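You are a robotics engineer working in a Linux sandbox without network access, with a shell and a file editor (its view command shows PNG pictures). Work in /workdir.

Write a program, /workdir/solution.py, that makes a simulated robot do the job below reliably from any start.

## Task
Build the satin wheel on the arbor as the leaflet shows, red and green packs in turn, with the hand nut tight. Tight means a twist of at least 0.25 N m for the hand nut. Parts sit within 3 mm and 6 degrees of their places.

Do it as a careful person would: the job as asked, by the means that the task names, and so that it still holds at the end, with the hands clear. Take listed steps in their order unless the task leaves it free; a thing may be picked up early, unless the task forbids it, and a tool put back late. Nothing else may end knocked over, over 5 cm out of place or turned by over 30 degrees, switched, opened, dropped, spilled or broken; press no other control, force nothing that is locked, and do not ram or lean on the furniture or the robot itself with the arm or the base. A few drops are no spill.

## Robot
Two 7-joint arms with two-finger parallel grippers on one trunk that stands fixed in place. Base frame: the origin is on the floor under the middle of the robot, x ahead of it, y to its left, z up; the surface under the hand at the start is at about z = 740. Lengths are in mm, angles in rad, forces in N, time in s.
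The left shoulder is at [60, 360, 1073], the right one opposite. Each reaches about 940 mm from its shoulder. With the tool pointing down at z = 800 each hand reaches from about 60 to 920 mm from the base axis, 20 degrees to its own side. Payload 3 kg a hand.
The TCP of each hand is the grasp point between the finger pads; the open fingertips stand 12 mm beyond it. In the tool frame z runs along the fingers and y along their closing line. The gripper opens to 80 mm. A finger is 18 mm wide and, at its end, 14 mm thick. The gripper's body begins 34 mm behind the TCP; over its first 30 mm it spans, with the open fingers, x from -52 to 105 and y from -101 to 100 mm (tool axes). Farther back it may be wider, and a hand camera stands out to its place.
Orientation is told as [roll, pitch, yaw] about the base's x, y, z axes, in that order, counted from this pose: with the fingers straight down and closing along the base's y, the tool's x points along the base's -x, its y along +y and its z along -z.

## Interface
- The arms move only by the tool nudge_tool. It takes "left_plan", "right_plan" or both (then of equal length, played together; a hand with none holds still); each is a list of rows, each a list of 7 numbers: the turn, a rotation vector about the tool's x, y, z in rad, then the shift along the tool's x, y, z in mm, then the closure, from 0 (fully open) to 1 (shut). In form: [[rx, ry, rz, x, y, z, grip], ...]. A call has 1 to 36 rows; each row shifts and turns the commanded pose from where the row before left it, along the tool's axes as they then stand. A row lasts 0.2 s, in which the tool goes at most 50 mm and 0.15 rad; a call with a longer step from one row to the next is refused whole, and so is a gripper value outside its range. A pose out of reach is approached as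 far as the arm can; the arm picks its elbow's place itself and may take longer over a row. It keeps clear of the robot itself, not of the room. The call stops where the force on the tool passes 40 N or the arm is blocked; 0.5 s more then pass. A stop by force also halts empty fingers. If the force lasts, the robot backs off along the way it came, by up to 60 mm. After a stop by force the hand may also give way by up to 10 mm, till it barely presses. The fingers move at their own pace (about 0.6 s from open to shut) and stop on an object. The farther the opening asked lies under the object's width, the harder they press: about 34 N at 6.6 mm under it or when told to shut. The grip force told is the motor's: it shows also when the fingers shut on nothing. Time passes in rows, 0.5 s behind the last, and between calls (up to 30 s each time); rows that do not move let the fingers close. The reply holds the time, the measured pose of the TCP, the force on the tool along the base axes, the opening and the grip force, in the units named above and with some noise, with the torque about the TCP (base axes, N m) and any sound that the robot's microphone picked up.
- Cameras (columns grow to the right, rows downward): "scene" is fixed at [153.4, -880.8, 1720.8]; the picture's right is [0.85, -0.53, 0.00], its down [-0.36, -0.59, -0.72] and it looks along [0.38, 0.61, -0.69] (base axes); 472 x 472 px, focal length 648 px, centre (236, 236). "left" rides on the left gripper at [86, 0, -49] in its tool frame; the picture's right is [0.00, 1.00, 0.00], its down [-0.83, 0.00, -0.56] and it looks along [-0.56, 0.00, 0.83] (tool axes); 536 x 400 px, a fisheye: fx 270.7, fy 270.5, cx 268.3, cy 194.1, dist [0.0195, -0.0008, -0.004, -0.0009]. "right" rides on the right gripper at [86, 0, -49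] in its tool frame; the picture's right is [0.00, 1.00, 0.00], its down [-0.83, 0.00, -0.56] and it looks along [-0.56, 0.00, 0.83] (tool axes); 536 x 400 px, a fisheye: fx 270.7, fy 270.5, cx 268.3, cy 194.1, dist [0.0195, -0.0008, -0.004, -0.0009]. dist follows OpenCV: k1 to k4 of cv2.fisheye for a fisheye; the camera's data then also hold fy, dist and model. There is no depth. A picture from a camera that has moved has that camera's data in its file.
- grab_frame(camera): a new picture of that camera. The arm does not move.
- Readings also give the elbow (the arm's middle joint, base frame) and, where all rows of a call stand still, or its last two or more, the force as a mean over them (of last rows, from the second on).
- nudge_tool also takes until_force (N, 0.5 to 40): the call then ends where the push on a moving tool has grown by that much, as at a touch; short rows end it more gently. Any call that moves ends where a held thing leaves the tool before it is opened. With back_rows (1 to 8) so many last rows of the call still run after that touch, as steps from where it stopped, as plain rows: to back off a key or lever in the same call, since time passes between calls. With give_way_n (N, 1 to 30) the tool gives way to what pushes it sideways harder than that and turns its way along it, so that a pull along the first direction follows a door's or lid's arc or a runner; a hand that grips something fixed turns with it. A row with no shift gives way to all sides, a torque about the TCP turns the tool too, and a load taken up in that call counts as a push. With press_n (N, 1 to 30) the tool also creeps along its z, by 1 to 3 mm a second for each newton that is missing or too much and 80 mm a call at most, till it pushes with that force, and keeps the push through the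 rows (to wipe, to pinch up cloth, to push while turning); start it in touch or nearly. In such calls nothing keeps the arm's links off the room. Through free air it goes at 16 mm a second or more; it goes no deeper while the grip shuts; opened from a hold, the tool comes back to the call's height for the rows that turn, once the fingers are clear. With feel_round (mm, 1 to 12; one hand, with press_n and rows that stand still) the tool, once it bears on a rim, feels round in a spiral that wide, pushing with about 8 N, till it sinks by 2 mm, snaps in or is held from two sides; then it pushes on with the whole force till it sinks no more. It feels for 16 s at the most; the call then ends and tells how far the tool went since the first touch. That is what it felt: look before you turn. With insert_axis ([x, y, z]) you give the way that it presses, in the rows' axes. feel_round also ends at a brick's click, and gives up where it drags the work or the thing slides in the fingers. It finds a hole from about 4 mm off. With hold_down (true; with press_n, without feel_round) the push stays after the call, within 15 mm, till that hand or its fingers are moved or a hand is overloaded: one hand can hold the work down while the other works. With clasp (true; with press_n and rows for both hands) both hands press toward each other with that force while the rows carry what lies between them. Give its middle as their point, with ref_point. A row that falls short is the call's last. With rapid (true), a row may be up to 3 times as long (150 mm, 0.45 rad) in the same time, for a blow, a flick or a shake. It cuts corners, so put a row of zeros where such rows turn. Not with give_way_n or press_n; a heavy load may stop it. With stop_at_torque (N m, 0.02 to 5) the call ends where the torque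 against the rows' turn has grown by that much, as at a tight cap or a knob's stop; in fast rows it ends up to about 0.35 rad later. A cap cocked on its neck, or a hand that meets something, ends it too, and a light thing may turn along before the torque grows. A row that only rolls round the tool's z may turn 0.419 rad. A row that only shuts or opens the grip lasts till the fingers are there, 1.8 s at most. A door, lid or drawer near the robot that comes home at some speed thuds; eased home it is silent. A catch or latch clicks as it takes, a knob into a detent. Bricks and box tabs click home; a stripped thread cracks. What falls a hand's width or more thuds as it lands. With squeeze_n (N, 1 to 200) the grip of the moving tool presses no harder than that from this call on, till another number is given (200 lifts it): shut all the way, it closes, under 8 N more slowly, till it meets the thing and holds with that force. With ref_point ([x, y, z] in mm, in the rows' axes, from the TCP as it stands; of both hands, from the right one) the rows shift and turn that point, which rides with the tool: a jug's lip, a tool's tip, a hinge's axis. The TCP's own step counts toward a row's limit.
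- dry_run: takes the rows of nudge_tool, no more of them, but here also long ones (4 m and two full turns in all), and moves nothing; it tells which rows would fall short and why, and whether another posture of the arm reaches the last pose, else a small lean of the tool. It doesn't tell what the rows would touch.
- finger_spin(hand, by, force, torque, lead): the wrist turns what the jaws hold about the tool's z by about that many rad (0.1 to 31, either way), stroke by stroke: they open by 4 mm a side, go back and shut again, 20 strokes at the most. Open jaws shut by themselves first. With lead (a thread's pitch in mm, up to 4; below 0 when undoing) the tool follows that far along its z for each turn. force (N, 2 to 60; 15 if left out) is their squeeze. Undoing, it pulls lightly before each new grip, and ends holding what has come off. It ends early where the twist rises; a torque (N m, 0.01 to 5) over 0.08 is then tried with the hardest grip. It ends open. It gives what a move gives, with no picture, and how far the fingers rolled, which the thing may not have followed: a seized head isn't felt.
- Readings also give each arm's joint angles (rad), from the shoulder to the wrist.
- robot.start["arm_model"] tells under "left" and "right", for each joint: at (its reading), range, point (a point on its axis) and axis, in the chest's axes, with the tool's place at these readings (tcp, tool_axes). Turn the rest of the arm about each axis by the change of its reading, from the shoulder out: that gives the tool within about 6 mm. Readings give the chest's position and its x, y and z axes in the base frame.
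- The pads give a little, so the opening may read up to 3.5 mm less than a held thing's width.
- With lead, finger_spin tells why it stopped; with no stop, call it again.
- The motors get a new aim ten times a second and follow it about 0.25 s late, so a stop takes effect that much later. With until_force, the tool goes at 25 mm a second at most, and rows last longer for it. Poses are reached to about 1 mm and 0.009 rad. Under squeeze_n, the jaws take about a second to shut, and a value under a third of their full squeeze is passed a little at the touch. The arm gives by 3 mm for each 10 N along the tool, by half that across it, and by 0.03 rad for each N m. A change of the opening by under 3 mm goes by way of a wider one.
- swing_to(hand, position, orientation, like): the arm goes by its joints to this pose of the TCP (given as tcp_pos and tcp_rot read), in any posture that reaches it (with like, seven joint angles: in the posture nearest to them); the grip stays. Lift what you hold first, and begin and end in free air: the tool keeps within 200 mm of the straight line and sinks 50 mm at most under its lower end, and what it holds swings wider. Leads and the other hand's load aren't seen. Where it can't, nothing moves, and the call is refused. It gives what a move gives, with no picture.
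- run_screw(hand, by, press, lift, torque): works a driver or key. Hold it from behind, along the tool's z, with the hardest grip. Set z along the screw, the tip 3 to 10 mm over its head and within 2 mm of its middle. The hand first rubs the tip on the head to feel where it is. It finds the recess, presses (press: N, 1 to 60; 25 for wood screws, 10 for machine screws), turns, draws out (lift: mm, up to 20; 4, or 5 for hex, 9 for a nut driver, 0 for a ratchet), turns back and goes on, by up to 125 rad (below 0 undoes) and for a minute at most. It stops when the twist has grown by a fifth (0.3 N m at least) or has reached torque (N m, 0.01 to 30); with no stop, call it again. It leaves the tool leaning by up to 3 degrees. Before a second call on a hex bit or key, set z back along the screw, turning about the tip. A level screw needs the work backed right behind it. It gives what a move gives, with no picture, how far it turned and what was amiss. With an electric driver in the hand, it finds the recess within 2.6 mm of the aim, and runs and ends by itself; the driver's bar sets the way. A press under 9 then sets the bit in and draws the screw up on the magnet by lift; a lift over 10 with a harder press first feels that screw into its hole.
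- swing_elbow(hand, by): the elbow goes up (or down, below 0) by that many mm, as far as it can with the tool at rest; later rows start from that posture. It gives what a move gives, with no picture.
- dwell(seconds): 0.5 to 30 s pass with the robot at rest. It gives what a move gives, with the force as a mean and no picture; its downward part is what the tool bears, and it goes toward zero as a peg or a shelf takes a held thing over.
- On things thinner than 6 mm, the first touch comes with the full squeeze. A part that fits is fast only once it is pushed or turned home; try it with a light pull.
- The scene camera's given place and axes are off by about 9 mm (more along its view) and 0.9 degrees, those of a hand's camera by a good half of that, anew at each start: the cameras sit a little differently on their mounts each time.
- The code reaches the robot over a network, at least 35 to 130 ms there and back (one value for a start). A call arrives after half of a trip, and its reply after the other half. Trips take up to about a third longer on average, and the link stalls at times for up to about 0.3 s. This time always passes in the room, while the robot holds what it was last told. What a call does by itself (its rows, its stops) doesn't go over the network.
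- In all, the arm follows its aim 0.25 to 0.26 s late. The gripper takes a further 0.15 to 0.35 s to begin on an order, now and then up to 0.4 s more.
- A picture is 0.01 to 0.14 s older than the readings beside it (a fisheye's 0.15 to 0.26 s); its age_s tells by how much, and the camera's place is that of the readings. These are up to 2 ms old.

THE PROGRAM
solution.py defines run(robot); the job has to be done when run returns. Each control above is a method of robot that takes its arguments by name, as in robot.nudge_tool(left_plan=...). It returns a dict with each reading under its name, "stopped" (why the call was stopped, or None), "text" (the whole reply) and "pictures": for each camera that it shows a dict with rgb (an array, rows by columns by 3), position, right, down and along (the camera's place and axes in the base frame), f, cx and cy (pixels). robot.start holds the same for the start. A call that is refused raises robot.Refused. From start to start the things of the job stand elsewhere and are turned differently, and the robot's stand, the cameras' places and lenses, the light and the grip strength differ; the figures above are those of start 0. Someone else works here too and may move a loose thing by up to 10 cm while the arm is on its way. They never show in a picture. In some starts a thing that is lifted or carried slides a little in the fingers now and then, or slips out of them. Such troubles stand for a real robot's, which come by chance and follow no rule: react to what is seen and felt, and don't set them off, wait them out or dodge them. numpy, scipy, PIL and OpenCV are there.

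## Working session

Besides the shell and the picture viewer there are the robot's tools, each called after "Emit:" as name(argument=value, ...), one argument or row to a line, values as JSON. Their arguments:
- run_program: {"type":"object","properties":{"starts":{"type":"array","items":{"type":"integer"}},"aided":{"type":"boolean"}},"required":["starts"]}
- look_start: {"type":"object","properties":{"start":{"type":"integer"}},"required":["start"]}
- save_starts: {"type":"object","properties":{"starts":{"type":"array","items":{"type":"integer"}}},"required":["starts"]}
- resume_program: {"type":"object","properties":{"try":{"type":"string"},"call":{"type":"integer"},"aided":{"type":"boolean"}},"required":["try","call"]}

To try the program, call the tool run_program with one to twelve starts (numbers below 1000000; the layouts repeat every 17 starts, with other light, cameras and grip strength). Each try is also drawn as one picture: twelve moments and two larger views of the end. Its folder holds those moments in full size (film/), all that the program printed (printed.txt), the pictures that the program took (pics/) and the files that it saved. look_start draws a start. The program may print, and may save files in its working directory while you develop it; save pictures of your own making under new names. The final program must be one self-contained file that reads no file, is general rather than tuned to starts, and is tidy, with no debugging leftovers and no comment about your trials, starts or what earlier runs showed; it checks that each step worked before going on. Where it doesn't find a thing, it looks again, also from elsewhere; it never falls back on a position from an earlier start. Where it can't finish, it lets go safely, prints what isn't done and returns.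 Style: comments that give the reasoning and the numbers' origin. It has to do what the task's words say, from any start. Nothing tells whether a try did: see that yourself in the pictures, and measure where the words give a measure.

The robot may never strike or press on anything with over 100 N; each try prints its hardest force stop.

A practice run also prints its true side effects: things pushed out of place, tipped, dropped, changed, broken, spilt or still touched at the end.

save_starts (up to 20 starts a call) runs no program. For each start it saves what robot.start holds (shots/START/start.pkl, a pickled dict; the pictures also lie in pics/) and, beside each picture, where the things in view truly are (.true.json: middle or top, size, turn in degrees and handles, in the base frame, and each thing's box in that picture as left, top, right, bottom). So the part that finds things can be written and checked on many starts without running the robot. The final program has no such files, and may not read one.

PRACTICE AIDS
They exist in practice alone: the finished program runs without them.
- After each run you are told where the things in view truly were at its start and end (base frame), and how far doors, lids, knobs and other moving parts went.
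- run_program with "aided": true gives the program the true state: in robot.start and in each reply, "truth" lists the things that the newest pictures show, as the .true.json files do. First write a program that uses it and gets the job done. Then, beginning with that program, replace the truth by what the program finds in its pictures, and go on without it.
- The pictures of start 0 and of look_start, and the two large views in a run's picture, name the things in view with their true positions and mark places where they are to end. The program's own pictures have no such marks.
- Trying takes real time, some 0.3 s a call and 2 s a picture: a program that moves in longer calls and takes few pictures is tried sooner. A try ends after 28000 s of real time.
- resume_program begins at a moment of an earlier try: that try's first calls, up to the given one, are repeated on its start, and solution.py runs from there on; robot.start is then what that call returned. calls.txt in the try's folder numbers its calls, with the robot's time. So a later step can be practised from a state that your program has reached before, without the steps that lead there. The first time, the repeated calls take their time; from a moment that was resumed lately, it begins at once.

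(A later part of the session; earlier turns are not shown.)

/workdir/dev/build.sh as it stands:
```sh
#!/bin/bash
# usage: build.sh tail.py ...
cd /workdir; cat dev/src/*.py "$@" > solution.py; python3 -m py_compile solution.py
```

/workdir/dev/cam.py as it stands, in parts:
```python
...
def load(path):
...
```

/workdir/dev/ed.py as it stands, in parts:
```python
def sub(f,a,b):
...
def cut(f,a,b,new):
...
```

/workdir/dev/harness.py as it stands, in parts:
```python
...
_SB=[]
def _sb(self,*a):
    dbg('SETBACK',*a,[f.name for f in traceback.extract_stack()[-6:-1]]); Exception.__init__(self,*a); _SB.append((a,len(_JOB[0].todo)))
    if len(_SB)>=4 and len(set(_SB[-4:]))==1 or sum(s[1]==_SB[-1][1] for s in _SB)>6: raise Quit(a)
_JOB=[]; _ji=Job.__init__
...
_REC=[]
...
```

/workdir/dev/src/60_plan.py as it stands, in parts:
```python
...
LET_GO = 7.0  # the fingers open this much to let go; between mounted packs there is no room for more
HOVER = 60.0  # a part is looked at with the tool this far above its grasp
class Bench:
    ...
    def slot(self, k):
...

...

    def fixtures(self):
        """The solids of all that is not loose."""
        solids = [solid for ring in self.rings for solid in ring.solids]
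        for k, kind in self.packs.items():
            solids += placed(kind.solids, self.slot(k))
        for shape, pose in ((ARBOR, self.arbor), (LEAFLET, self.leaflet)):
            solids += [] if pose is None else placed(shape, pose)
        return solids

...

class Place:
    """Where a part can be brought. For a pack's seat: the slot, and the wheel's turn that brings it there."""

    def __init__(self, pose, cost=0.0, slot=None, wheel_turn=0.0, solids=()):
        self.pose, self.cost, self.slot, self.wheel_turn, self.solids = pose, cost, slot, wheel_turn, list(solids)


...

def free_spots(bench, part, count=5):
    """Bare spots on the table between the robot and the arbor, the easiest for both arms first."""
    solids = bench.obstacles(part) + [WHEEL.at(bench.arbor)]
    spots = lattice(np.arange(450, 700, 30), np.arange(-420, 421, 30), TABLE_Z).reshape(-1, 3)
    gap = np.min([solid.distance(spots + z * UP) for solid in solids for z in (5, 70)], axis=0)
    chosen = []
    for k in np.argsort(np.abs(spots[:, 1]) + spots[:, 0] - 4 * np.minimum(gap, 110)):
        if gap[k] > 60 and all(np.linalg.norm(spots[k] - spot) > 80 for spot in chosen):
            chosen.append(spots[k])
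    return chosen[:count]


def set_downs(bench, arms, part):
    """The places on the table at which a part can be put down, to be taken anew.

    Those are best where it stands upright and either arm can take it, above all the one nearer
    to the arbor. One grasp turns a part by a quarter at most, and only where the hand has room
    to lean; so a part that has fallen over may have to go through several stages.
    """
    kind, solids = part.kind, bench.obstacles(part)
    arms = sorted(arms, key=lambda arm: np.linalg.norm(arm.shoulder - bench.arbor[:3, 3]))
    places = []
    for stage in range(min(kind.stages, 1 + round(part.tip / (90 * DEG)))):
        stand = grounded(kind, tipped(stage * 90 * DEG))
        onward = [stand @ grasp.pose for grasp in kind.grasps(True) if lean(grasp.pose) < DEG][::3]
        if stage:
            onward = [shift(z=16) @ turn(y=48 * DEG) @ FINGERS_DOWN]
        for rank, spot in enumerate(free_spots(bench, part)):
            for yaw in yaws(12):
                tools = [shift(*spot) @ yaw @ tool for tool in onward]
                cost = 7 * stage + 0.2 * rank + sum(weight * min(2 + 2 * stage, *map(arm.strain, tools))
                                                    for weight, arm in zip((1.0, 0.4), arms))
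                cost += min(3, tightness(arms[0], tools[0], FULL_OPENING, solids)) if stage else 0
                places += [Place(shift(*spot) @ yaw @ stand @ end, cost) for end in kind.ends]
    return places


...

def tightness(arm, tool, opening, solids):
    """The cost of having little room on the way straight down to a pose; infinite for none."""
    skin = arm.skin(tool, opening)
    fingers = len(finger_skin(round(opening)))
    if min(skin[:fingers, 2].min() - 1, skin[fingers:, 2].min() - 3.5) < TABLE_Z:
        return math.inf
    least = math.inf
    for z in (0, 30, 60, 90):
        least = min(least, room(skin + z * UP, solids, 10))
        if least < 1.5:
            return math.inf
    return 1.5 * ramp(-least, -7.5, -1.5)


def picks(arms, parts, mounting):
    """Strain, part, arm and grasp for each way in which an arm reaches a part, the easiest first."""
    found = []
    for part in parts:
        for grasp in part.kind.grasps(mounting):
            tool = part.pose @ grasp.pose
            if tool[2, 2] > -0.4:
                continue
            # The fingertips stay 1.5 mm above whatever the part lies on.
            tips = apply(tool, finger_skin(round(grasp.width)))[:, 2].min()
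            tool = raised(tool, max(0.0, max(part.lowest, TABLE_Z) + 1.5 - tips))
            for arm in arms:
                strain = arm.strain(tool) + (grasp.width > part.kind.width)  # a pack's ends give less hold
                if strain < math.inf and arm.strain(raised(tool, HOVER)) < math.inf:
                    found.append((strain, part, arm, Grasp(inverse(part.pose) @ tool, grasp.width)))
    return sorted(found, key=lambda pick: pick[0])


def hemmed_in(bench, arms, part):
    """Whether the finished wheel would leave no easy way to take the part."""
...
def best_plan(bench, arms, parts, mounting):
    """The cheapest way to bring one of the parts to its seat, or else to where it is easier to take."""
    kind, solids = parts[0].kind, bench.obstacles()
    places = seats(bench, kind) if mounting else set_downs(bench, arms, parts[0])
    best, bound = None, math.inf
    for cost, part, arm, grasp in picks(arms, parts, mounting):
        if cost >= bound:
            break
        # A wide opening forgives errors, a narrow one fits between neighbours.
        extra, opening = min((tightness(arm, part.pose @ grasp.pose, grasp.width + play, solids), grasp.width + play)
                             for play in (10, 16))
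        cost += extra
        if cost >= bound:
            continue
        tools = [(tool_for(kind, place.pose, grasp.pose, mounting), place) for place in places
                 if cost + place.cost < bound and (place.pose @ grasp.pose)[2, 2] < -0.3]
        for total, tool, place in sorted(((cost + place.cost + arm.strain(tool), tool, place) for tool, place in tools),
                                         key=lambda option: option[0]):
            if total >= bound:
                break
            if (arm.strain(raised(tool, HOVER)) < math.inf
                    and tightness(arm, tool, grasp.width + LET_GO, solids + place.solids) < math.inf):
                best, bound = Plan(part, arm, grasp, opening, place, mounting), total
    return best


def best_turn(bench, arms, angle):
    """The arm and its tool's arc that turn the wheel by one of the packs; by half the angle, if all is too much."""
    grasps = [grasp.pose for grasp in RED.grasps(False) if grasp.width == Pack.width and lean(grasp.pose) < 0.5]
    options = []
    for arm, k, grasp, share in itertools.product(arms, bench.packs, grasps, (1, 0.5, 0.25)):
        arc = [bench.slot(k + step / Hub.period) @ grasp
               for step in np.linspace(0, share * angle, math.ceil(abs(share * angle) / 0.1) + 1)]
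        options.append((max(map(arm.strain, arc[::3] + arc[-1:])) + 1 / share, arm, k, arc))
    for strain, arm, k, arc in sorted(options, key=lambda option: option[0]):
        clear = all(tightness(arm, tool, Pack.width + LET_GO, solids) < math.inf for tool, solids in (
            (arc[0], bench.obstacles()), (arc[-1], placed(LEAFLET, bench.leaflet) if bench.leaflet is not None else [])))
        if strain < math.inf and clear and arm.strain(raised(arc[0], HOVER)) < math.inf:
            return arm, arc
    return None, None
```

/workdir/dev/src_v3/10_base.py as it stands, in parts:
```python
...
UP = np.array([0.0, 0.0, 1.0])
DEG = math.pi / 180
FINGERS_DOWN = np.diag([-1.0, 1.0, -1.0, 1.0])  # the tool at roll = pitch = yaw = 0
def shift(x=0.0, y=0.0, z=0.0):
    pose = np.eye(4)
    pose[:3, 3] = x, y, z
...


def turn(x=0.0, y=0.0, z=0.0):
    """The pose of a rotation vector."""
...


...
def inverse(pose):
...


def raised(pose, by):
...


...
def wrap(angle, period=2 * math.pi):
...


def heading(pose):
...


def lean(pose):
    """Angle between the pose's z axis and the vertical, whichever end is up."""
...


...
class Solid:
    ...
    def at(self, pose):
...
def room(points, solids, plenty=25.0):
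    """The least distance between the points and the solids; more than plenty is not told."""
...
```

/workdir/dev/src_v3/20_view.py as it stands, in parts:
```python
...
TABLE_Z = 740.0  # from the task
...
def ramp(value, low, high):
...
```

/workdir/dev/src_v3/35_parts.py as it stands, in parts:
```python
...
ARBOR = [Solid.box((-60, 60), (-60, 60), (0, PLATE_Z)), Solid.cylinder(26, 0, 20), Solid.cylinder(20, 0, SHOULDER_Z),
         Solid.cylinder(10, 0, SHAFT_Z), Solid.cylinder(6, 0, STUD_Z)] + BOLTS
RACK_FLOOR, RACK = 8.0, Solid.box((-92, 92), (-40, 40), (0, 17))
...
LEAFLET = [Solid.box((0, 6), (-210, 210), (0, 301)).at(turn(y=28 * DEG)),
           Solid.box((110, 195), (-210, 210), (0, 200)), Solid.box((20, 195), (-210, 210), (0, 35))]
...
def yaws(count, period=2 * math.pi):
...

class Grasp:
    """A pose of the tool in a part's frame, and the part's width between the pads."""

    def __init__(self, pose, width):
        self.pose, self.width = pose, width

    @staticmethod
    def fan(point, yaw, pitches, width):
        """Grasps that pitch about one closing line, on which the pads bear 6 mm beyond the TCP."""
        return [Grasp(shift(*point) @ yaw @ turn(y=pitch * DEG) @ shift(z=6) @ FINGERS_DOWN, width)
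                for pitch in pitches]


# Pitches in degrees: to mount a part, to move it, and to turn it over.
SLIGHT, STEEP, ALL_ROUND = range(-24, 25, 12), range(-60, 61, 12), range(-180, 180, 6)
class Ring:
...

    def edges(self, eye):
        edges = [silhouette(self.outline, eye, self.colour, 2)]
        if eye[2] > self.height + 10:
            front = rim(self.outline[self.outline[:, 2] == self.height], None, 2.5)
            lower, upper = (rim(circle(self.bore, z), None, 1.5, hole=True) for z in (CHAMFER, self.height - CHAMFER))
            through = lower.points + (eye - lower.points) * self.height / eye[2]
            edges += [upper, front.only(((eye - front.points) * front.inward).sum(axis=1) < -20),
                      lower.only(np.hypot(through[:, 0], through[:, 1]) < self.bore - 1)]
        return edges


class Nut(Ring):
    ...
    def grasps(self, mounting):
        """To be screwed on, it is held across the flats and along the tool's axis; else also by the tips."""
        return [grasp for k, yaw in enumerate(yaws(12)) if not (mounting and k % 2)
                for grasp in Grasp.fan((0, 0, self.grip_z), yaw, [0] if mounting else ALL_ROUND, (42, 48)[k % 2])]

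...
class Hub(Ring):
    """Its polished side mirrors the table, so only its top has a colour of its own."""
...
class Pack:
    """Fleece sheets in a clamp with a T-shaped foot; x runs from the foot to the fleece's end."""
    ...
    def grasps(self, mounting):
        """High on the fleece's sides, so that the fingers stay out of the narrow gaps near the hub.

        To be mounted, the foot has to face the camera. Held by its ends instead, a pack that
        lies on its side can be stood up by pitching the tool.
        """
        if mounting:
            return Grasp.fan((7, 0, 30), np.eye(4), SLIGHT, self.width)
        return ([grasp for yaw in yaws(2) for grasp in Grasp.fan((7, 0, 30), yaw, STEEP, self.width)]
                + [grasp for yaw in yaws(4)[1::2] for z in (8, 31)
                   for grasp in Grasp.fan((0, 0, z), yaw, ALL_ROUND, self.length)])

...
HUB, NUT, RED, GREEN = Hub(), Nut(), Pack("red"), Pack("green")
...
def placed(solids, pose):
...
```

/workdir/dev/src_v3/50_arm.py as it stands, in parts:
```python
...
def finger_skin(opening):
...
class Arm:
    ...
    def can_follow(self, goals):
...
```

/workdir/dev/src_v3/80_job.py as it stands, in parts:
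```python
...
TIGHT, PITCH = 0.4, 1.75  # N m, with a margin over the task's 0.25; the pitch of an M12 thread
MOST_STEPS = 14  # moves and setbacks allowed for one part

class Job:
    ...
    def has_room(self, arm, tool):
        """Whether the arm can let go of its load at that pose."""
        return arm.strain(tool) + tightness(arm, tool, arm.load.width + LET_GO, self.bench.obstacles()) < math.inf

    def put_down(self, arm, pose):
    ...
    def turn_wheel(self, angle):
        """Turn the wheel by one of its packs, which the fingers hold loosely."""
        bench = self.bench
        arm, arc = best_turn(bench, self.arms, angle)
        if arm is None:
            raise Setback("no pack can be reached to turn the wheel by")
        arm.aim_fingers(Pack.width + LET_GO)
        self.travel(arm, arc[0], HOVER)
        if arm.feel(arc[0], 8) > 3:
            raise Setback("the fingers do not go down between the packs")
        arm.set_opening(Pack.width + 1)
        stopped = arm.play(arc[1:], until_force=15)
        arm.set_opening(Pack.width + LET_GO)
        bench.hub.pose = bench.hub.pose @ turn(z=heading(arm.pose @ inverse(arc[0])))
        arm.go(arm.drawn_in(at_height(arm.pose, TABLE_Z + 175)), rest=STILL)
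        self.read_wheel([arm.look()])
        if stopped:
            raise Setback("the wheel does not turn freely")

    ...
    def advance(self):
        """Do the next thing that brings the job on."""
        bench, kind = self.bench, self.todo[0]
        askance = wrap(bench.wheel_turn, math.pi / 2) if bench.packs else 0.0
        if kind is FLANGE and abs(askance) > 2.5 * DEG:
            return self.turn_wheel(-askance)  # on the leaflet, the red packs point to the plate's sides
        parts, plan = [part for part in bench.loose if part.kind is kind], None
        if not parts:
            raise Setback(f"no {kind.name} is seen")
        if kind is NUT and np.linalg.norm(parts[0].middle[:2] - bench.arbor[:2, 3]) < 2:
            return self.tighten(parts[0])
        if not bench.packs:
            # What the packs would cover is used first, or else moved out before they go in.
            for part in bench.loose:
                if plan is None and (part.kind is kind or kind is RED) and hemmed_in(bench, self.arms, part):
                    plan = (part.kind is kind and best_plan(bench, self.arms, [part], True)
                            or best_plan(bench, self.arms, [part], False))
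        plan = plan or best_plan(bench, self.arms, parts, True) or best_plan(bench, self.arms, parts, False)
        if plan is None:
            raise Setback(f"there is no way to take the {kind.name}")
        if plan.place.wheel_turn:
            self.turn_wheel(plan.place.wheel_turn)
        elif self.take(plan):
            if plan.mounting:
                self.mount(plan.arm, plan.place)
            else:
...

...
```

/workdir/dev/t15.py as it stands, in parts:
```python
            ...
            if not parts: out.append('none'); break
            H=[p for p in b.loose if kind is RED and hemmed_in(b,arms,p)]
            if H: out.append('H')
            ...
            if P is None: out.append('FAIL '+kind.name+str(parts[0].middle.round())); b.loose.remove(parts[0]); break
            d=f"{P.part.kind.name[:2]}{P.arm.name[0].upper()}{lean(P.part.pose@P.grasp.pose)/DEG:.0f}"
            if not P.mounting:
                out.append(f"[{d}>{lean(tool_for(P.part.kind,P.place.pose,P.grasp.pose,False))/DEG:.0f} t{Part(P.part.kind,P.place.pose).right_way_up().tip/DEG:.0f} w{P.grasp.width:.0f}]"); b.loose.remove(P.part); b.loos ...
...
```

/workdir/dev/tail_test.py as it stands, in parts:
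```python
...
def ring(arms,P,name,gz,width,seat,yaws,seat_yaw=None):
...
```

```bash
cd /workdir && cat > /tmp/e.py <<'EOF'
exec(open('/workdir/dev/ed.py').read())
cut('35_parts.py','class Grasp:','# Pitches in degrees','''class Grasp:
    """A pose of the tool in a part's frame, the part's width between the pads, and a cost for a weak hold."""

    def __init__(self, pose, width, cost=0.0):
        self.pose, self.width, self.cost = pose, width, cost

    @staticmethod
    def fan(point, yaw, pitches, width, cost=0.0):
        """Grasps that pitch about one closing line, on which the pads bear 6 mm beyond the TCP."""
        return [Grasp(shift(*point) @ yaw @ turn(y=pitch * DEG) @ shift(z=6) @ FINGERS_DOWN, width, cost)
                for pitch in pitches]


''')
cut('35_parts.py','''        return [grasp for k, yaw in enumerate(yaws(12))''','''    def edges(self, eye):
        edges = super()''','''        holds = [(yaw, self.width, 0) for yaw in yaws(12)[::2]]
        holds += [] if mounting else [(yaw, 48, 1) for yaw in yaws(12)[1::2]]
        return [grasp for yaw, width, cost in holds
                for grasp in Grasp.fan((0, 0, self.grip_z), yaw, [0] if mounting else ALL_ROUND, width, cost)]

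''')
cut('35_parts.py','''        """High on the fleece's sides''','''    def edges(self, eye):
        # Seen''','''        """By the fleece's sides: deep for a firm hold, or high up for the narrow gaps between two packs.

        To be mounted, the foot has to face the camera. Held by its ends instead, a pack that
        lies on its side can be stood up by pitching the tool.
        """
        sides = [grasp for point, cost in (((12, 0, 23), 0), ((10, 0, 30), 0.6)) for yaw in yaws(1 if mounting else 2)
                 for grasp in Grasp.fan(point, yaw, SLIGHT if mounting else STEEP, self.width, cost)]
        ends = [grasp for z, cost in ((19.5, 1), (10, 1.6), (29, 1.6)) for yaw in yaws(4)[1::2]
                for grasp in Grasp.fan((0, 0, z), yaw, ALL_ROUND, self.length, cost)]
        return sides if mounting else sides + ends

''')
sub('60_plan.py','''                strain = arm.strain(tool) + (grasp.width > part.kind.width)  # a pack's ends give less hold
''','''                strain = arm.strain(tool) + grasp.cost
''')
cut('60_plan.py','''    def fixtures(self):''','''class Place:''','''    def fixtures(self, turned=0):
        """The solids of all that is not loose, with the wheel turned on by so many slots."""
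        solids = [solid for ring in self.rings for solid in ring.solids]
        for k, kind in self.packs.items():
            solids += placed(kind.solids, self.slot(k + turned))
        for shape, pose in ((ARBOR, self.arbor), (LEAFLET, self.leaflet)):
            solids += [] if pose is None else placed(shape, pose)
        return solids

    def blockers(self, but=None, turned=0):
        """The solids that can hide a part."""
        return self.fixtures(turned) + [solid for part in self.loose if part is not but for solid in part.solids]

    def obstacles(self, but=None, turned=0):
        return self.blockers(but, turned) + [RACK.at(pose) for pose in self.racks]


''')
cut('60_plan.py','''class Place:''','''def free_spots''','''# Where a part can be brought, and the obstacles there. For a pack's seat also the slot, and the
# wheel's turn that brings that slot there.
Place = collections.namedtuple("Place", "pose solids cost slot wheel_turn", defaults=(0.0, None, 0.0))
Plan = collections.namedtuple("Plan", "part arm grasp opening place mounting")


def seats(bench, kind):
    """The places at which the next part can go on the arbor."""
    if isinstance(kind, Ring):
        # In steps of 45 degrees, the hub's slots suit the plate.
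        return [Place(bench.next_seat @ yaw, bench.obstacles()) for yaw in yaws(8)]
    slots, places = range(kind is GREEN, 8, 2), []
    for k in slots:
        # If this slot is taken, a free one can be turned here.
        free = min((j for j in slots if j not in bench.packs), key=lambda j: abs(wrap(k - j, 8)))
        angle = wrap(k - free, 8) * Hub.period
        places.append(Place(bench.slot(k), bench.obstacles(turned=k - free), abs(angle), free, angle))
    return places


''')
sub('60_plan.py','''Place(shift(*spot) @ yaw @ stand @ end, cost)''','''Place(shift(*spot) @ yaw @ stand @ end, solids, cost)''')
cut('60_plan.py','''def tightness(''','''def picks(''','''def tightness(arm, tool, opening, solids, least_room=1.5):
    """The cost of having little room on the way straight down to a pose; infinite for too little."""
    skin = arm.skin(tool, opening)
    fingers = len(finger_skin(round(opening)))
    if min(skin[:fingers, 2].min() + 0.5, skin[fingers:, 2].min() - 2) < TABLE_Z + least_room:
        return math.inf
    least = math.inf
    for z in (0, 30, 60, 90):
        least = min(least, room(skin + z * UP, solids, 10))
        if least < least_room:
            return math.inf
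    return 1.5 * ramp(-least, -7.5, -1.5)


''')
sub('60_plan.py','''            if (arm.strain(raised(tool, HOVER)) < math.inf
                    and tightness(arm, tool, grasp.width + LET_GO, solids + place.solids) < math.inf):
                best, bound = Plan(part, arm, grasp, opening, place, mounting), total
''','''            if arm.strain(raised(tool, HOVER)) < math.inf:
                total += tightness(arm, tool, grasp.width + LET_GO, place.solids)
                if total < bound:
                    best, bound = Plan(part, arm, grasp, opening, place, mounting), total
''')
sub('80_job.py','''        return arm.strain(tool) + tightness(arm, tool, arm.load.width + LET_GO, self.bench.obstacles()) < math.inf
''','''        free = tightness(arm, tool, arm.load.width + LET_GO, self.bench.obstacles(), least_room=0) < math.inf
        return free and arm.can_follow([tool])
''')
cut('80_job.py','''            # What the packs would cover''','''        plan = plan or best_plan''','''            # What the wheel would block is moved out before anything goes on, unless it is due now.
            for part in sorted(bench.loose, key=lambda part: part.kind is kind):
                if plan is None and hemmed_in(bench, self.arms, part):
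                    plan = (part.kind is kind and best_plan(bench, self.arms, [part], True)
                            or best_plan(bench, self.arms, [part], False))
''')
sub('80_job.py','''best_turn(bench, self.arms, angle)''','''best_turn(bench, self.arms, angle + math.copysign(LOST_MOTION, angle))''')
sub('80_job.py','''MOST_STEPS = 14''','''LOST_MOTION = 2.7 * DEG  # the play of a pack in its slot and between the loose fingers
MOST_STEPS = 14''')
sub('80_job.py','''abs(askance) > 2.5 * DEG''','''abs(askance) > 2 * DEG''')
cut('60_plan.py','''def best_turn(''',None,'''def best_turn(bench, arms, angle):
    """The arm and its tool's arc that turn the wheel by one of the packs: by the angle, or a share of it."""
    grasps = [grasp.pose for grasp in RED.grasps(False)
              if grasp.width == Pack.width and grasp.cost and lean(grasp.pose) < 0.5]
    options = []
    for arm, k, grasp, share in itertools.product(arms, bench.packs, grasps, (1, 0.5, 0.25)):
        arc = [bench.slot(k + turned / Hub.period) @ grasp
               for turned in np.linspace(0, share * angle, math.ceil(abs(share * angle) / 0.1) + 1)]
        options.append((max(map(arm.strain, arc[::3] + arc[-1:])) + 1 / share, arm, arc))
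    for strain, arm, arc in sorted(options, key=lambda option: option[0]):
        turned = heading(arc[-1] @ inverse(arc[0])) / Hub.period
        if (strain + arm.strain(raised(arc[0], HOVER))
                + tightness(arm, arc[0], Pack.width + LET_GO, bench.obstacles())
                + tightness(arm, arc[-1], Pack.width + LET_GO, bench.obstacles(turned=turned))) < math.inf:
            return arm, arc
    return None, None


''')
EOF
python3 /tmp/e.py
python3 - <<'EOF'
p='/workdir/dev/t15.py'; s=open(p).read()
s=s.replace("H=[p for p in b.loose if kind is RED and hemmed_in(b,arms,p)]","H=sorted([p for p in b.loose if not b.packs and hemmed_in(b,arms,p)],key=lambda p:p.kind is kind)")
s=s.replace("{lean(P.part.pose@P.grasp.pose)/DEG:.0f}\"\n","{lean(P.part.pose@P.grasp.pose)/DEG:.0f}{'^' if P.grasp.pose[2,3]>33 and P.mounting and P.part.kind is not HUB else ''}\"\n")
open(p,'w').write(s)
EOF
(python3 dev/t15.py 0 1 2 3 4 5 6 7 8 > /tmp/a.txt 2>&1 & python3 dev/t15.py 9 10 11 12 13 14 15 16 > /tmp/b.txt 2>&1; wait; cat /tmp/a.txt /tmp/b.txt)
```

```text
0 5s H [reL12>12 t0 w60] flL0 huR0 reR0 reR0 reL0 reL24 grR0 grR0 grR24 [grR0>0 t0 w16] grL0 flL0 brL0 haR0
1 6s H [reL0>0 t0 w60] flL0 huL0 reL0 T90/90 reL0 reL8^ [reL24>24 t0 w16] T90/90 reL0 grR0 grL0 T90/90 grR0^ [grR24>24 t0 w16] T90/90 grR0 flR12 brL12 haL0
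2 5s H [reL0>0 t0 w16] H [haR6>6 t0 w42] flR0 huL0 reR0 reL0 reL0 T-180/-180 reL24^ grR0 grR0 grR12^ [grR24>24 t0 w60] grL0 flL0 brR0 haL0
3 6s H [grR0>0 t0 w60] flL0 huL0 reL0 reL0 reL0 [reL0>0 t0 w16] reR0 grR0 grR0 grR0^ [grR0>0 t0 w16] grL0 flL0 brR12 haR0
4 6s H [haL0>0 t0 w42] H flL0 huL0 reL0 reL0 reR0 T-90/-90 reL12^ grL0 grR0 grR0 T90/90 grR0 flR0 brL0 haL0
5 5s flR0 huL0 reL0 reL0 reR0 reL0 grR0 grL0 grR0 grR0 flL0 brL0 haR0
6 5s H [haL0>0 t0 w48] flL0 huR0 reL0 reR0 reL0 reL24 grR0 grR0 grL12 grR12^ flR0 brR0 haR0
7 4s flL0 huL0 reL0 reR0 reL24 [reL0>0 t0 w16] reL0 grR0 grL0 grL12^ grR12^ flR0 brL0 haR0
8 6s H [haL0>0 t0 w42] H flR0 huL0 reR0 reL0 reL0 [reL2>12 t0 w16] reR0 grR0 grR0 grR12^ [grR0>0 t0 w16] grL0 flR0 brR0 haR0
9 6s flL0 huL0 reR0 reL0 reL0^ [reL0>0 t0 w16] reR0 grL0 grR0 grR24^ [grL24>24 t0 w16] grL0 flR0 brR12 haR0
10 5s flL0 huL0 reL0 reL0 reL12^ [reL0>0 t0 w16] reR0 grL0 grR0 grR0 T-90/-90 grR0 flR0 brR0 haR0
11 7s H [reL0>0 t0 w60] H [grR0>0 t0 w60] H [brR0>0 t0 w32] flL0 huL0 reR0 reR0 reL0 reL0 grR0 grR0 grR0^ [grR0>0 t0 w16] grL0 flR0 brR0 haR0
12 6s H [haR0>0 t0 w42] H flR0 huL0 reL0 reL0 [reL0>0 t0 w16] reR0 [reR24>56 t0 w60] reR0 grR0 grR0 grL15 grR24 flL0 brR0 haR0
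13 5s H [grR24>24 t0 w16] flL0 huL0 reL0 reL0 reL0 T-90/-90 [reL0>0 t0 w60] reL0 grL0 grR0 T90/90 [grR6>6 t0 w60] grL0 [grR30>20 t0 w60] grR0 flL0 brL0 haL0
14 5s H [haR24>24 t0 w42] flL0 huL0 reL0 reR0 reL0 T90/90 reL0 grR0 grL0 grR0 grL24 flR0 brL12 haL0
15 7s H flR0 huL0 reL0 reL0 reL12^ [reL0>0 t0 w16] reR0 grR0 [grR0>0 t0 w16] grL0 [grR24>24 t0 w60] grL0 [grL24>56 t0 w60] grL0 flL0 brL0 haR0
16 7s H [brL0>0 t0 w32] H [haR6>6 t0 w42] flL0 huL0 reL0 reL0 reR0 reL0 grR0 grR0 grR0 grL24 flL0 brL0 haL0
```

```bash
cd /workdir && sed -i 's/((19.5, 1), (10, 1.6), (29, 1.6))/((19.5, 1.8), (10, 2.4), (29, 2.4))/' dev/src/35_parts.py && python3 - <<'EOF'
p='/workdir/dev/harness.py'; s=open(p).read()
s=s.replace('''    if len(_SB)>=4''','''    b=_JOB[0].bench; pp=lambda p:(p.kind.name,p.pose)
    _BENCHES.append((_REC[0].n,a[0],dict(arbor=b.arbor,leaflet=b.leaflet,racks=b.racks,loose=[pp(p) for p in b.loose],rings=[pp(p) for p in b.rings],packs={k:v.name for k,v in b.packs.items()}),[k.name for k in _JOB[0].todo])); pickle.dump(_BENCHES,open('benches.pkl','wb'))
    if len(_SB)>=4''').replace('_SB=[]','_SB=[]; _BENCHES=[]').replace('len(_SB)>=4 and len(set(_SB[-4:]))==1','len(_SB)>=3 and len(set(_SB[-3:]))==1 and "held" not in a[0]')
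open(p,'w').write(s)
EOF
dev/build.sh dev/harness.py
```

```text
(no output)
```

Emit:
run_program(
  starts=[12,13,5,2],
  aided=true,
)

```text
start 12: the program ran to its end; ended at 790 s after 390 calls; force stops 0; side effects: none; picture: runs/013_start12/film.png
truly, at the start (base frame, mm): wheel flange middle [792.0, -55.0, 745.0], turned 131.0 degrees; wheel flange middle [508.0, -189.0, 745.0], turned -163.0 degrees; slotted hub middle [427.0, 62.0, 760.0], turned -109.0 degrees; red fleece pack middle [483.0, 259.0, 748.0], turned -82.0 degrees; red fleece pack middle [842.0, 311.0, 760.0], turned 15.0 degrees; red fleece pack middle [554.0, 509.0, 760.0], turned 110.0 degrees; red fleece pack middle [703.0, 347.0, 760.0], turned 129.0 degrees; green fleece pack middle [481.0, -100.0, 760.0], turned 81.0 degrees; green fleece pack middle [720.0, -103.0, 760.0], turned -93.0 degrees; green fleece pack middle [532.0, -360.0, 760.0], turned -69.0 degrees; green fleece pack middle [592.0, -217.0, 767.0], turned -179.0 degrees; brass collar middle [778.0, -284.0, 746.0], turned 137.0 degrees; hand nut middle [634.0, -75.0, 753.0], turned 173.0 degrees; pack rack middle [553.0, 275.0, 748.0], turned -74.0 degrees; pack rack middle [641.0, -288.0, 748.0], turned -87.0 degrees
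truly, at the end (base frame, mm): wheel flange middle [670.0, 30.0, 840.0], turned 38.0 degrees; wheel flange middle [670.0, 30.0, 790.0], turned 178.0 degrees; slotted hub middle [670.0, 30.0, 815.0], turned -179.0 degrees; red fleece pack middle [669.0, 78.0, 814.0], turned 91.0 degrees; red fleece pack middle [670.0, -17.0, 814.0], turned -89.0 degrees; red fleece pack middle [622.0, 30.0, 814.0], turned -179.0 degrees; red fleece pack middle [717.0, 31.0, 814.0], turned 1.0 degrees; green fleece pack middle [703.0, 65.0, 814.0], turned 46.0 degrees; green fleece pack middle [635.0, 63.0, 814.0], turned 136.0 degrees; green fleece pack middle [704.0, -3.0, 814.0], turned -44.0 degrees; green fleece pack middle [636.0, -4.0, 814.0], turned -135.0 degrees; brass collar middle [670.0, 30.0, 851.0], turned 173.0 degrees; hand nut middle [670.0, 30.0, 870.0], turned 4.0 degrees; pack rack middle [553.0, 275.0, 748.0], turned -74.0 degrees; pack rack middle [642.0, -289.0, 748.0], turned -87.0 degrees
The wheel is built and the hand nut is tight.
cpu 24 calls 390

start 13: the program ran to its end; ended at 477 s after 309 calls; force stops 0; side effects: none; picture: runs/013_start13/film.png
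truly, at the start (base frame, mm): wheel flange middle [500.0, 268.0, 745.0], turned 120.0 degrees; wheel flange middle [558.0, -121.0, 745.0], turned 37.0 degrees; slotted hub middle [562.0, 5.0, 760.0], turned 124.0 degrees; red fleece pack middle [639.0, 193.0, 760.0], turned -127.0 degrees; red fleece pack middle [497.0, 454.0, 760.0], turned -94.0 degrees; red fleece pack middle [581.0, 264.0, 760.0], turned -100.0 degrees; red fleece pack middle [776.0, 392.0, 760.0], turned -49.0 degrees; green fleece pack middle [826.0, -4.0, 760.0], turned 14.0 degrees; green fleece pack middle [819.0, -204.0, 760.0], turned -3.0 degrees; green fleece pack middle [733.0, -57.0, 760.0], turned -18.0 degrees; green fleece pack middle [919.0, -267.0, 760.0], turned 122.0 degrees; brass collar middle [822.0, 181.0, 746.0], turned -117.0 degrees; hand nut middle [738.0, 212.0, 753.0], turned 50.0 degrees; pack rack middle [685.0, 390.0, 748.0], turned -90.0 degrees
truly, at the end (base frame, mm): wheel flange middle [720.0, 80.0, 790.0], turned 102.0 degrees; wheel flange middle [558.0, -121.0, 745.0], turned 37.0 degrees; slotted hub middle [720.0, 80.0, 815.0], turned 43.0 degrees; red fleece pack middle [722.0, 128.0, 814.0], turned 88.0 degrees; red fleece pack middle [767.0, 78.0, 814.0], turned -2.0 degrees; red fleece pack middle [672.0, 82.0, 814.0], turned 178.0 degrees; red fleece pack middle [718.0, 32.0, 814.0], turned -92.0 degrees; green fleece pack middle [752.0, 45.0, 814.0], turned -47.0 degrees; green fleece pack middle [687.0, 115.0, 814.0], turned 133.0 degrees; green fleece pack middle [684.0, 48.0, 814.0], turned -137.0 degrees; green fleece pack middle [895.0, -283.0, 748.0], turned 124.0 degrees; brass collar middle [822.0, 181.0, 746.0], turned -117.0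 degrees; hand nut middle [738.0, 212.0, 753.0], turned 50.0 degrees; pack rack middle [685.0, -230.0, 748.0], turned -90.0 degrees; leaflet middle [1006.0, 33.0, 873.0], turned -89.0 degrees; pack rack middle [685.0, 390.0, 748.0], turned -90.0 degrees
Setback: the green pack is not held as it should be.
Setback: the right arm has no free way.
Setback: the right arm has no free way.
harness quit ('the right arm has no free way',)
cpu 21 calls 309

start 5: the program ran to its end; ended at 821 s after 415 calls; force stops 0; side effects: none; picture: runs/013_start5/film.png
truly, at the start (base frame, mm): wheel flange middle [491.0, 142.0, 745.0], turned -97.0 degrees; wheel flange middle [488.0, -50.0, 745.0], turned -5.0 degrees; slotted hub middle [783.0, 121.0, 760.0], turned 127.0 degrees; red fleece pack middle [592.0, 494.0, 760.0], turned -90.0 degrees; red fleece pack middle [811.0, 412.0, 760.0], turned 54.0 degrees; red fleece pack middle [746.0, 220.0, 760.0], turned -31.0 degrees; red fleece pack middle [467.0, 172.0, 760.0], turned 24.0 degrees; green fleece pack middle [804.0, -241.0, 760.0], turned 78.0 degrees; green fleece pack middle [705.0, -100.0, 760.0], turned -16.0 degrees; green fleece pack middle [494.0, -253.0, 760.0], turned -71.0 degrees; green fleece pack middle [796.0, -328.0, 760.0], turned 49.0 degrees; brass collar middle [665.0, 183.0, 746.0], turned 50.0 degrees; hand nut middle [543.0, -154.0, 753.0], turned -107.0 degrees; pack rack middle [635.0, 340.0, 748.0], turned -90.0 degrees; pack rack middle [635.0, -280.0, 748.0], turned -90.0 degrees
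truly, at the end (base frame, mm): wheel flange middle [670.0, 30.0, 790.0], turned -87.0 degrees; wheel flange middle [670.0, 30.0, 840.0], turned -7.0 degrees; slotted hub middle [670.0, 30.0, 815.0], turned 45.0 degrees; red fleece pack middle [718.0, 29.0, 814.0], turned 0.0 degrees; red fleece pack middle [622.0, 30.0, 814.0], turned 180.0 degrees; red fleece pack middle [670.0, -18.0, 814.0], turned -90.0 degrees; red fleece pack middle [670.0, 77.0, 814.0], turned 90.0 degrees; green fleece pack middle [704.0, 63.0, 814.0], turned 45.0 degrees; green fleece pack middle [703.0, -5.0, 814.0], turned -45.0 degrees; green fleece pack middle [636.0, -4.0, 814.0], turned -135.0 degrees; green fleece pack middle [637.0, 64.0, 814.0], turned 135.0 degrees; brass collar middle [670.0, 30.0, 851.0], turned 171.0 degrees; hand nut middle [670.0, 30.0, 870.0], turned -87.0 degrees; pack rack middle [635.0, 340.0, 748.0], turned -90.0 degrees; pack rack middle [635.0, -280.0, 748.0], turned -90.0 degrees
Setback: the brass collar is not held as it should be.
The wheel is built and the hand nut is tight.
cpu 31 calls 415

start 2: the program ran to its end; ended at 1392 s after 756 calls; force stops 1, the hardest at 40 N; side effects: none; picture: runs/013_start2/film.png
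truly, at the start (base frame, mm): wheel flange middle [834.0, 220.0, 745.0], turned 39.0 degrees; wheel flange middle [812.0, -181.0, 745.0], turned -34.0 degrees; slotted hub middle [627.0, 63.0, 760.0], turned -50.0 degrees; red fleece pack middle [546.0, 261.0, 760.0], turned 28.0 degrees; red fleece pack middle [779.0, 350.0, 760.0], turned -19.0 degrees; red fleece pack middle [623.0, 244.0, 760.0], turned 101.0 degrees; red fleece pack middle [750.0, 86.0, 760.0], turned 43.0 degrees; green fleece pack middle [596.0, -446.0, 760.0], turned 39.0 degrees; green fleece pack middle [907.0, -384.0, 760.0], turned -57.0 degrees; green fleece pack middle [877.0, -279.0, 760.0], turned 32.0 degrees; green fleece pack middle [677.0, -255.0, 768.0], turned 162.0 degrees; brass collar middle [534.0, -105.0, 746.0], turned 54.0 degrees; hand nut middle [816.0, -93.0, 753.0], turned -165.0 degrees; pack rack middle [701.0, -308.0, 748.0], turned -91.0 degrees; pack rack middle [685.0, 290.0, 748.0], turned -90.0 degrees
truly, at the end (base frame, mm): wheel flange middle [720.0, -20.0, 840.0], turned -54.0 degrees; wheel flange middle [720.0, -20.0, 790.0], turned -67.0 degrees; slotted hub middle [720.0, -20.0, 815.0], turned 135.0 degrees; red fleece pack middle [722.0, 28.0, 815.0], turned 86.0 degrees; red fleece pack middle [768.0, -20.0, 814.0], turned 0.0 degrees; red fleece pack middle [673.0, -21.0, 814.0], turned -180.0 degrees; red fleece pack middle [721.0, -68.0, 814.0], turned -90.0 degrees; green fleece pack middle [687.0, -54.0, 814.0], turned -135.0 degrees; green fleece pack middle [755.0, -53.0, 814.0], turned -45.0 degrees; green fleece pack middle [754.0, 14.0, 814.0], turned 45.0 degrees; green fleece pack middle [686.0, 13.0, 814.0], turned 135.0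 degrees; brass collar middle [720.0, -20.0, 851.0], turned 54.0 degrees; hand nut middle [720.0, -20.0, 870.0], turned -72.0 degrees; pack rack middle [701.0, -309.0, 748.0], turned -90.0 degrees; pack rack middle [685.0, 290.0, 748.0], turned -90.0 degrees
Setback: the green pack is not held as it should be.
Setback: the green pack is not held as it should be.
Setback: the green pack is not held as it should be.
Setback: the green pack is not held as it should be.
Setback: the green pack is not held as it should be.
The wheel is built and the hand nut is tight.
cpu 87 calls 756
```

```bash
cd /workdir; for s in 13 2; do echo == $s; grep -n -E "PLAN|TURN|SETBACK" runs/013_start$s/debug.txt | cut -c1-130 | tail -n +9; done
```

```text
== 13
253:TURN -90.0
262:PLAN red pack [497. 455. 760.] left mount [768.  78. 795.] slot 2 w 16.0 32.0 tilt 0 0
282:PLAN green pack [ 450. -211.  760.] left mount [685.  47. 795.] slot 7 w 16.0 32.0 tilt 0 0
303:PLAN green pack [449. -30. 760.] left mount [752.  45. 795.] slot 1 w 16.0 32.0 tilt 0 0
324:PLAN green pack [ 818. -204.  759.] right mount [688. 115. 795.] slot 5 w 16.0 32.0 tilt 0 0
345:PLAN green pack [ 919. -267.  759.] right restage [450.  90. 740.] slot None w 60.0 76.0 tilt 30 30
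353:SETBACK the green pack is not held as it should be ['travel', 'route', 'go', 'play', 'check_grip']
355:SETBACK the right arm has no free way ['look_again', 'free_hand', 'put_down', 'travel', 'route']
357:SETBACK the right arm has no free way ['look_again', 'free_hand', 'put_down', 'travel', 'route']
359:SETBACK the right arm has no free way ['look_again', 'free_hand', 'put_down', 'travel', 'route']
== 2
254:PLAN red pack [622. 243. 760.] left mount [672. -20. 795.] slot 0 w 16.0 26.0 tilt 24 24
277:PLAN green pack [ 595. -446.  759.] right mount [686.  13. 795.] slot 7 w 16.0 32.0 tilt 0 0
287:SETBACK the green pack is not held as it should be ['travel', 'route', 'go', 'play', 'check_grip']
384:PLAN green pack [ 678. -255.  768.] right mount [686.  13. 795.] slot 7 w 16.0 32.0 tilt 0 0
408:PLAN green pack [ 876. -279.  760.] right mount [754.  13. 795.] slot 5 w 16.0 32.0 tilt 12 12
416:SETBACK the green pack is not held as it should be ['travel', 'route', 'go', 'play', 'check_grip']
504:PLAN green pack [ 877. -279.  760.] right mount [753.  14. 795.] slot 5 w 16.0 32.0 tilt 12 12
525:PLAN green pack [ 906. -383.  759.] right restage [450.   0. 740.] slot None w 60.0 76.0 tilt 24 24
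543:PLAN green pack [449.   1. 760.] left mount [686. -54. 795.] slot 1 w 16.0 32.0 tilt 0 0
552:SETBACK the green pack is not held as it should be ['travel', 'route', 'go', 'play', 'check_grip']
617:PLAN green pack [505.  -6. 760.] left mount [687. -54. 795.] slot 1 w 16.0 32.0 tilt 0 0
627:SETBACK the green pack is not held as it should be ['travel', 'route', 'go', 'play', 'check_grip']
702:PLAN green pack [633. -97. 748.] right restage [450.   0. 779.] slot None w 60.0 76.0 tilt 20 72
719:PLAN green pack [450.   0. 760.] left mount [687. -54. 795.] slot 1 w 16.0 32.0 tilt 0 0
740:PLAN green pack [537.  19. 748.] right restage [450.   0. 779.] slot None w 60.0 70.0 tilt 25 66
749:SETBACK the green pack is not held as it should be ['travel', 'route', 'go', 'play', 'check_grip']
817:PLAN green pack [487. -20. 748.] left restage [450.   0. 779.] slot None w 60.0 76.0 tilt 24 66
834:PLAN green pack [449.  -0. 760.] right mount [754. -54. 795.] slot 3 w 16.0 32.0 tilt 0 0
885:TURN -4.8
896:PLAN flange [834. 221. 745.] left mount [720. -20. 835.] slot None w 58 74 tilt 0 0
914:PLAN brass collar [ 533. -105.  746.] left mount [720. -20. 845.] slot None w 32 48 tilt 0 0
935:PLAN hand nut [450. 150. 753.] left mount [720. -20. 857.] slot None w 42 58 tilt 0 0
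```

```bash
cd /workdir && f(){ sed -n "$2p" runs/013_start$1/debug.txt | sed 's/"[a-z]* joints allow[^"]*"//' | cut -c1-$3; echo; }; f 13 345,355 330; grep -n -B3 -A6 "40 N\|force on" runs/013_start2/debug.txt | cut -c1-230 | head -30;  f 2 284,287 220; f 2 413,416 220; f 2 549,552 220; f 2 624,627 220;  f 2 746,749 220; grep -B3 SETBACK runs/013_start5/debug.txt | cut -c1-220
```

```text
PLAN green pack [ 919. -267.  759.] right restage [450.  90. 740.] slot None w 60.0 76.0 tilt 30 30
300 nudge r 469.3 21 [914.5, -269.5, 824.3] [0.001, -0.52, 0.548] F [-0.9, 0.2, -0.2] w 76.3  []
301 look right
   fit look_at green pack 0.98 moved [ 0.2 -0.   0.   0.   0.   2.5] [ 919.1 -267.3  759.5] yaw 124.0 lean 0.0 ERR [ 0.1 -0.3 -0.5] dyaw 2.0 tilt 0
302 nudge r 472.9 12 [917.5, -268.5, 763.5] [0.003, -0.527, 0.595] F [0.2, -0.7, -0.1] w 76.3 {'until_force': 10} []
303 nudge r 474.5 1 [917.8, -268.8, 764.6] [0.002, -0.529, 0.595] F [-0.8, -0.5, -0.4] w 60.5  []
304 nudge r 475.9 4 [916.7, -268.9, 794.8] [0.0, -0.522, 0.593] F [0.0, 0.8, 0.7] w 60.5  []
306 nudge r 476.9 34 [916.7, -268.8, 795.9] [0.003, -0.522, 0.594] F [-0.8, 0.7, 0.1] w 10.0  [, 'stopped in row 1 (right hand): the held thing left the tool; the commanded pose is now the measured one']
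SETBACK the green pack is not held as it should be ['travel', 'route', 'go', 'play', 'check_grip']
307 dry right right hand would fall short: row 3, 4, 5, 6, 7 (row 3: the arm is stretched; short by 2.0 mm and 0.052 rad; no clear posture reaches the last pose from here)
SETBACK the right arm has no free way ['look_again', 'free_hand', 'put_down', 'travel', 'route']

114-89 look left
115-   fit check_load red pack 1.0 moved [-0.3 -0.   0.1  0.   0.3 -0. ] [450.5   0.4 789.7] yaw 30.4 lean 0.5 ERR [-0.5 -0.6 -0.3] dyaw -0.6 tilt 0
116-91 nudge l 139.9 6 [459.1, 3.7, 775.2] [0.0, 0.012, -2.62] F [-0.1, 1.0, -0.7] w 15.3 {'until_force': 6} ["left joints allow a turn about the tool's z of: [2.443, -4.712]"]
117:92 nudge l 142.0 6 [460.4, 5.8, 769.8] [0.006, 0.004, -2.62] F [-0.1, 0.3, 0.5] w 15.3 {'until_force': 4} ["left joints allow a turn about the tool's z of: [2.443, -4.712]", "stopped in row 6 (left hand): the force on the tool
118-93 nudge l 143.3 1 [460.4, 5.8, 769.8] [0.004, 0.004, -2.62] F [-0.6, 0.1, -1.1] w 22.4  ["left joints allow a turn about the tool's z of: [2.443, -4.712]"]
119-94 nudge l 144.9 5 [460.3, 4.6, 829.1] [0.004, 0.004, -2.618] F [0.1, -0.4, 0.1] w 22.4  ["left joints allow a turn about the tool's z of: [2.443, -4.712]"]
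120-95 look left
121-   fit look_at red pack 0.98 moved [ 0.3 -0.8  0.   0.  -0.   0.3] [450.6  -0.5 759.5] yaw 30.3 lean 0.0 ERR [-0.4 -0.5 -0.5] dyaw 0.3 tilt 0
122-PLAN hand nut [816. -93. 753.] right restage [450. 150. 740.] slot None w 42 58 tilt 6 6
123-97 nudge l 151.2 26 [459.1, 519.7, 1050.6] [0.002, 0.003, -0.005] F [-0.6, 0.1, 0.0] w 22.4  ["left joints allow a turn about the tool's z of: [4.189, -2.094]"]
--
535-   fit check_load green pack 0.98 moved [-0.8 -0.6  0.7  4.3  0.1  1.3] [452.7  -0.1 788.8] yaw 31.0 lean 4.6 ERR [ 0.7 -3.1  0.8] dyaw 1.0 tilt 0
536-413 nudge r 654.8 1 [450.5, 0.7, 795.3] [-0.003, -0.347, 2.073] F [-0.3, -0.8, -1.0] w 59.7  ["right joints allow a turn about the tool's z of: [4.363, -1.222]"]
537-414 nudge r 656.5 6 [449.9, 1.3, 770.9] [-0.003, -0.349, 2.075] F [-0.1, 0.3, -0.3] w 59.7 {'until_force': 6} ["right joints allow a turn about the tool's z of: [4.363, -1.222]"]
538:415 nudge r 658.4 6 [451.0, 0.6, 766.4] [0.0, -0.342, 2.072] F [0.0, 0.5, 0.7] w 59.7 {'until_force': 4} ["right joints allow a turn about the tool's z of: [4.363, -1.222]", "stopped in row 6 (right hand): the force on the too
539-416 nudge r 659.5 1 [450.0, 1.1, 766.3] [0.0, -0.342, 2.074] F [0.3, 0.8, -0.2] w 66.7  ["right joints allow a turn about the tool's z of: [4.363, -1.222]"]
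540-417 nudge r 661.1 5 [449.6, 2.4, 826.7] [0.0, -0.342, 2.074] F [0.3, 0.6, 0.4] w 66.7  ["right joints allow a turn about the tool's z of: [4.363, -1.222]"]
541-418 look right
542-   fit look_at green pack 0.97 moved [-0.3  1.3  0.  -0.  -0.  -0.8] [449.1   1.  759.5] yaw 29.2 lean 0.0 ERR [-0.9 -1.  -0.5] dyaw 0.2 tilt 0
543-PLAN green pack [449.   1. 760.] left mount [686. -54. 795.] slot 1 w 16.0 32.0 tilt 0 0
544-420 nudge r 666.5 23 [458.2, -521.7, 1048.1] [0.0, 0.002, 0.002] F [-0.1, -0.7, 0.3] w 66.7  ["right joints allow a turn about the tool's z of: [3.316, -2.967]"]
--
711-   fit check_load green pack 0.7 moved [-0.   0.3  0.5  0.3 -0.   0. ] [449.4  -4.1 791.1] yaw 150.0 lean 9.7 ERR [ 0.4 -0.1  0.1] dyaw 1.0 tilt 10
712-   fit check_load green pack 0.96 moved [-1.   0.1  0.8  0.3  0.9  1.1] [450.   -4.6 790.7] yaw 149.0 lean 9.8 ERR [ 1.  -0.6 -0.3] dyaw 0.0 tilt 10
713-550 nudge r 877.7 6 [451.5, 5.8, 777.3] [-0.026, 1.07, 1.042] F [-0.1, 0.9, -0.6] w 59.6 {'until_force': 6} ["right joints allow a turn about the tool's z of: [2.793, -3.316]"]
714:551 nudge r 879.0 3 [452.0, 6.8, 775.2] [-0.025, 1.077, 1.043] F [-0.3, -0.7, 0.3] w 59.6 {'until_force': 4} ["right joints allow a turn about the tool's z of: [2.793, -3.316]", "stopped in row 3 (right hand): the force on the
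715-552 nudge r 880.5 1 [451.5, 5.8, 775.2] [-0.025, 1.077, 1.042] F [0.0, -0.1, -0.4] w 67.2  ["right joints allow a turn about the tool's z of: [2.793, -3.316]"]
716-553 nudge r 882.0 5 [451.4, 5.7, 835.4] [-0.025, 1.077, 1.042] F [-0.1, 0.5, 0.6] w 67.2  ["right joints allow a turn about the tool's z of: [2.967, -3.316]"]
717-554 look right
718-   fit look_at green pack 0.98 moved [ 0.1 -0.2  0.  -0.  -0.  -0.2] [450.    0.2 759.5] yaw 149.8 lean 0.0 ERR [ 1.  -0.8 -0.5] dyaw -0.2 tilt 0
246 nudge r 392.4 1 [603.4, -438.8, 767.7] [0.003, 0.005, 0.688] F [0.0, -1.1, 1.3] w 15.3  []
247 nudge r 393.8 4 [604.6, -439.9, 798.8] [0.003, 0.003, 0.686] F [0.5, 0.1, -0.1] w 15.3  []
249 nudge r 398.0 21 [677.4, 20.7, 920.4] [0.007, 0.002, 2.37] F [-0.2, -0.1, 0.2] w 0.0  [, 'heard: thud', 'stopped in row 18 (right hand): the held thing left the tool; the commanded pose is now the measured one']
SETBACK the green pack is not held as it should be ['travel', 'route', 'go', 'play', 'check_grip']

328 nudge r 521.5 1 [882.3, -275.9, 777.9] [0.0, -0.211, 0.557] F [-0.3, -0.1, -1.3] w 15.3  []
329 nudge r 522.6 3 [883.6, -274.0, 804.0] [0.0, -0.211, 0.565] F [0.0, 0.2, -0.9] w 15.3  []
331 nudge r 524.8 17 [845.5, -187.5, 925.7] [0.003, -0.218, 0.637] F [-1.1, 3.1, 0.7] w 0.0  [, 'heard: thud', 'stopped in row 8 (right hand): the held thing left the tool; the commanded pose is now the measured one']
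SETBACK the green pack is not held as it should be ['travel', 'route', 'go', 'play', 'check_grip']

425 nudge l 676.1 1 [458.8, 9.1, 768.2] [0.0, 0.0, 0.508] F [0.1, -0.2, 0.0] w 15.4  []
426 nudge l 677.4 4 [459.2, 8.7, 798.6] [0.0, 0.0, 0.508] F [-0.1, 0.2, 0.0] w 15.4  []
428 nudge l 680.8 30 [545.9, -20.3, 918.6] [0.0, 0.009, -0.627] F [0.0, 1.8, 0.3] w 0.1  [, 'heard: thud', 'stopped in row 14 (left hand): the held thing left the tool; the commanded pose is now the measured one']
SETBACK the green pack is not held as it should be ['travel', 'route', 'go', 'play', 'check_grip']

486 nudge l 775.5 1 [516.9, -5.7, 767.6] [0.003, -0.01, -0.126] F [-1.2, -1.4, 0.6] w 15.3  []
487 nudge l 776.9 4 [518.5, -9.1, 799.4] [-0.002, 0.002, -0.126] F [0.2, -0.3, -0.4] w 15.3  []
489 nudge l 779.1 25 [543.7, -17.5, 920.3] [-0.001, 0.007, -0.489] F [0.0, -0.5, -0.7] w 0.2  [, 'heard: thud', 'stopped in row 8 (left hand): the held thing left the tool; the commanded pose is now the measured one']
SETBACK the green pack is not held as it should be ['travel', 'route', 'go', 'play', 'check_grip']

580 nudge r 931.8 1 [540.4, 16.5, 756.5] [-0.001, -0.431, 2.346] F [0.5, -0.5, 0.0] w 59.4  []
581 nudge r 933.1 4 [537.6, 17.1, 787.6] [-0.005, -0.423, 2.347] F [-0.6, 0.5, -0.3] w 59.4  []
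583 nudge r 936.2 18 [465.7, 7.0, 828.0] [0.18, 0.724, 1.779] F [-1.0, 0.3, -0.3] w 0.2  [, 'stopped in row 13 (right hand): the held thing left the tool; the commanded pose is now the measured one']
SETBACK the green pack is not held as it should be ['travel', 'route', 'go', 'play', 'check_grip']

317 nudge l 500.7 1 [666.0, 183.3, 752.3] [0.0, 0.002, -1.894] F [0.7, 0.2, 0.2] w 30.9  ["left joints allow a turn about the tool's z of: [1.745, -4.363]"]
318 nudge l 502.1 4 [664.4, 183.5, 783.4] [0.0, -0.004, -1.901] F [0.6, -0.8, -1.1] w 30.9  ["left joints allow a turn about the tool's z of: [1.745, -4.363]"]
320 nudge l 504.2 14 [666.0, 150.2, 923.8] [0.0, -0.007, -1.939] F [0.8, -2.4, 0.7] w 0.0  ["left joints allow a turn about the tool's z of: [1.92, -4.363]", 'stopped in row 8 (left hand): the held thing left the tool; t
SETBACK the brass collar is not held as it should be ['travel', 'route', 'go', 'play', 'check_grip']
```

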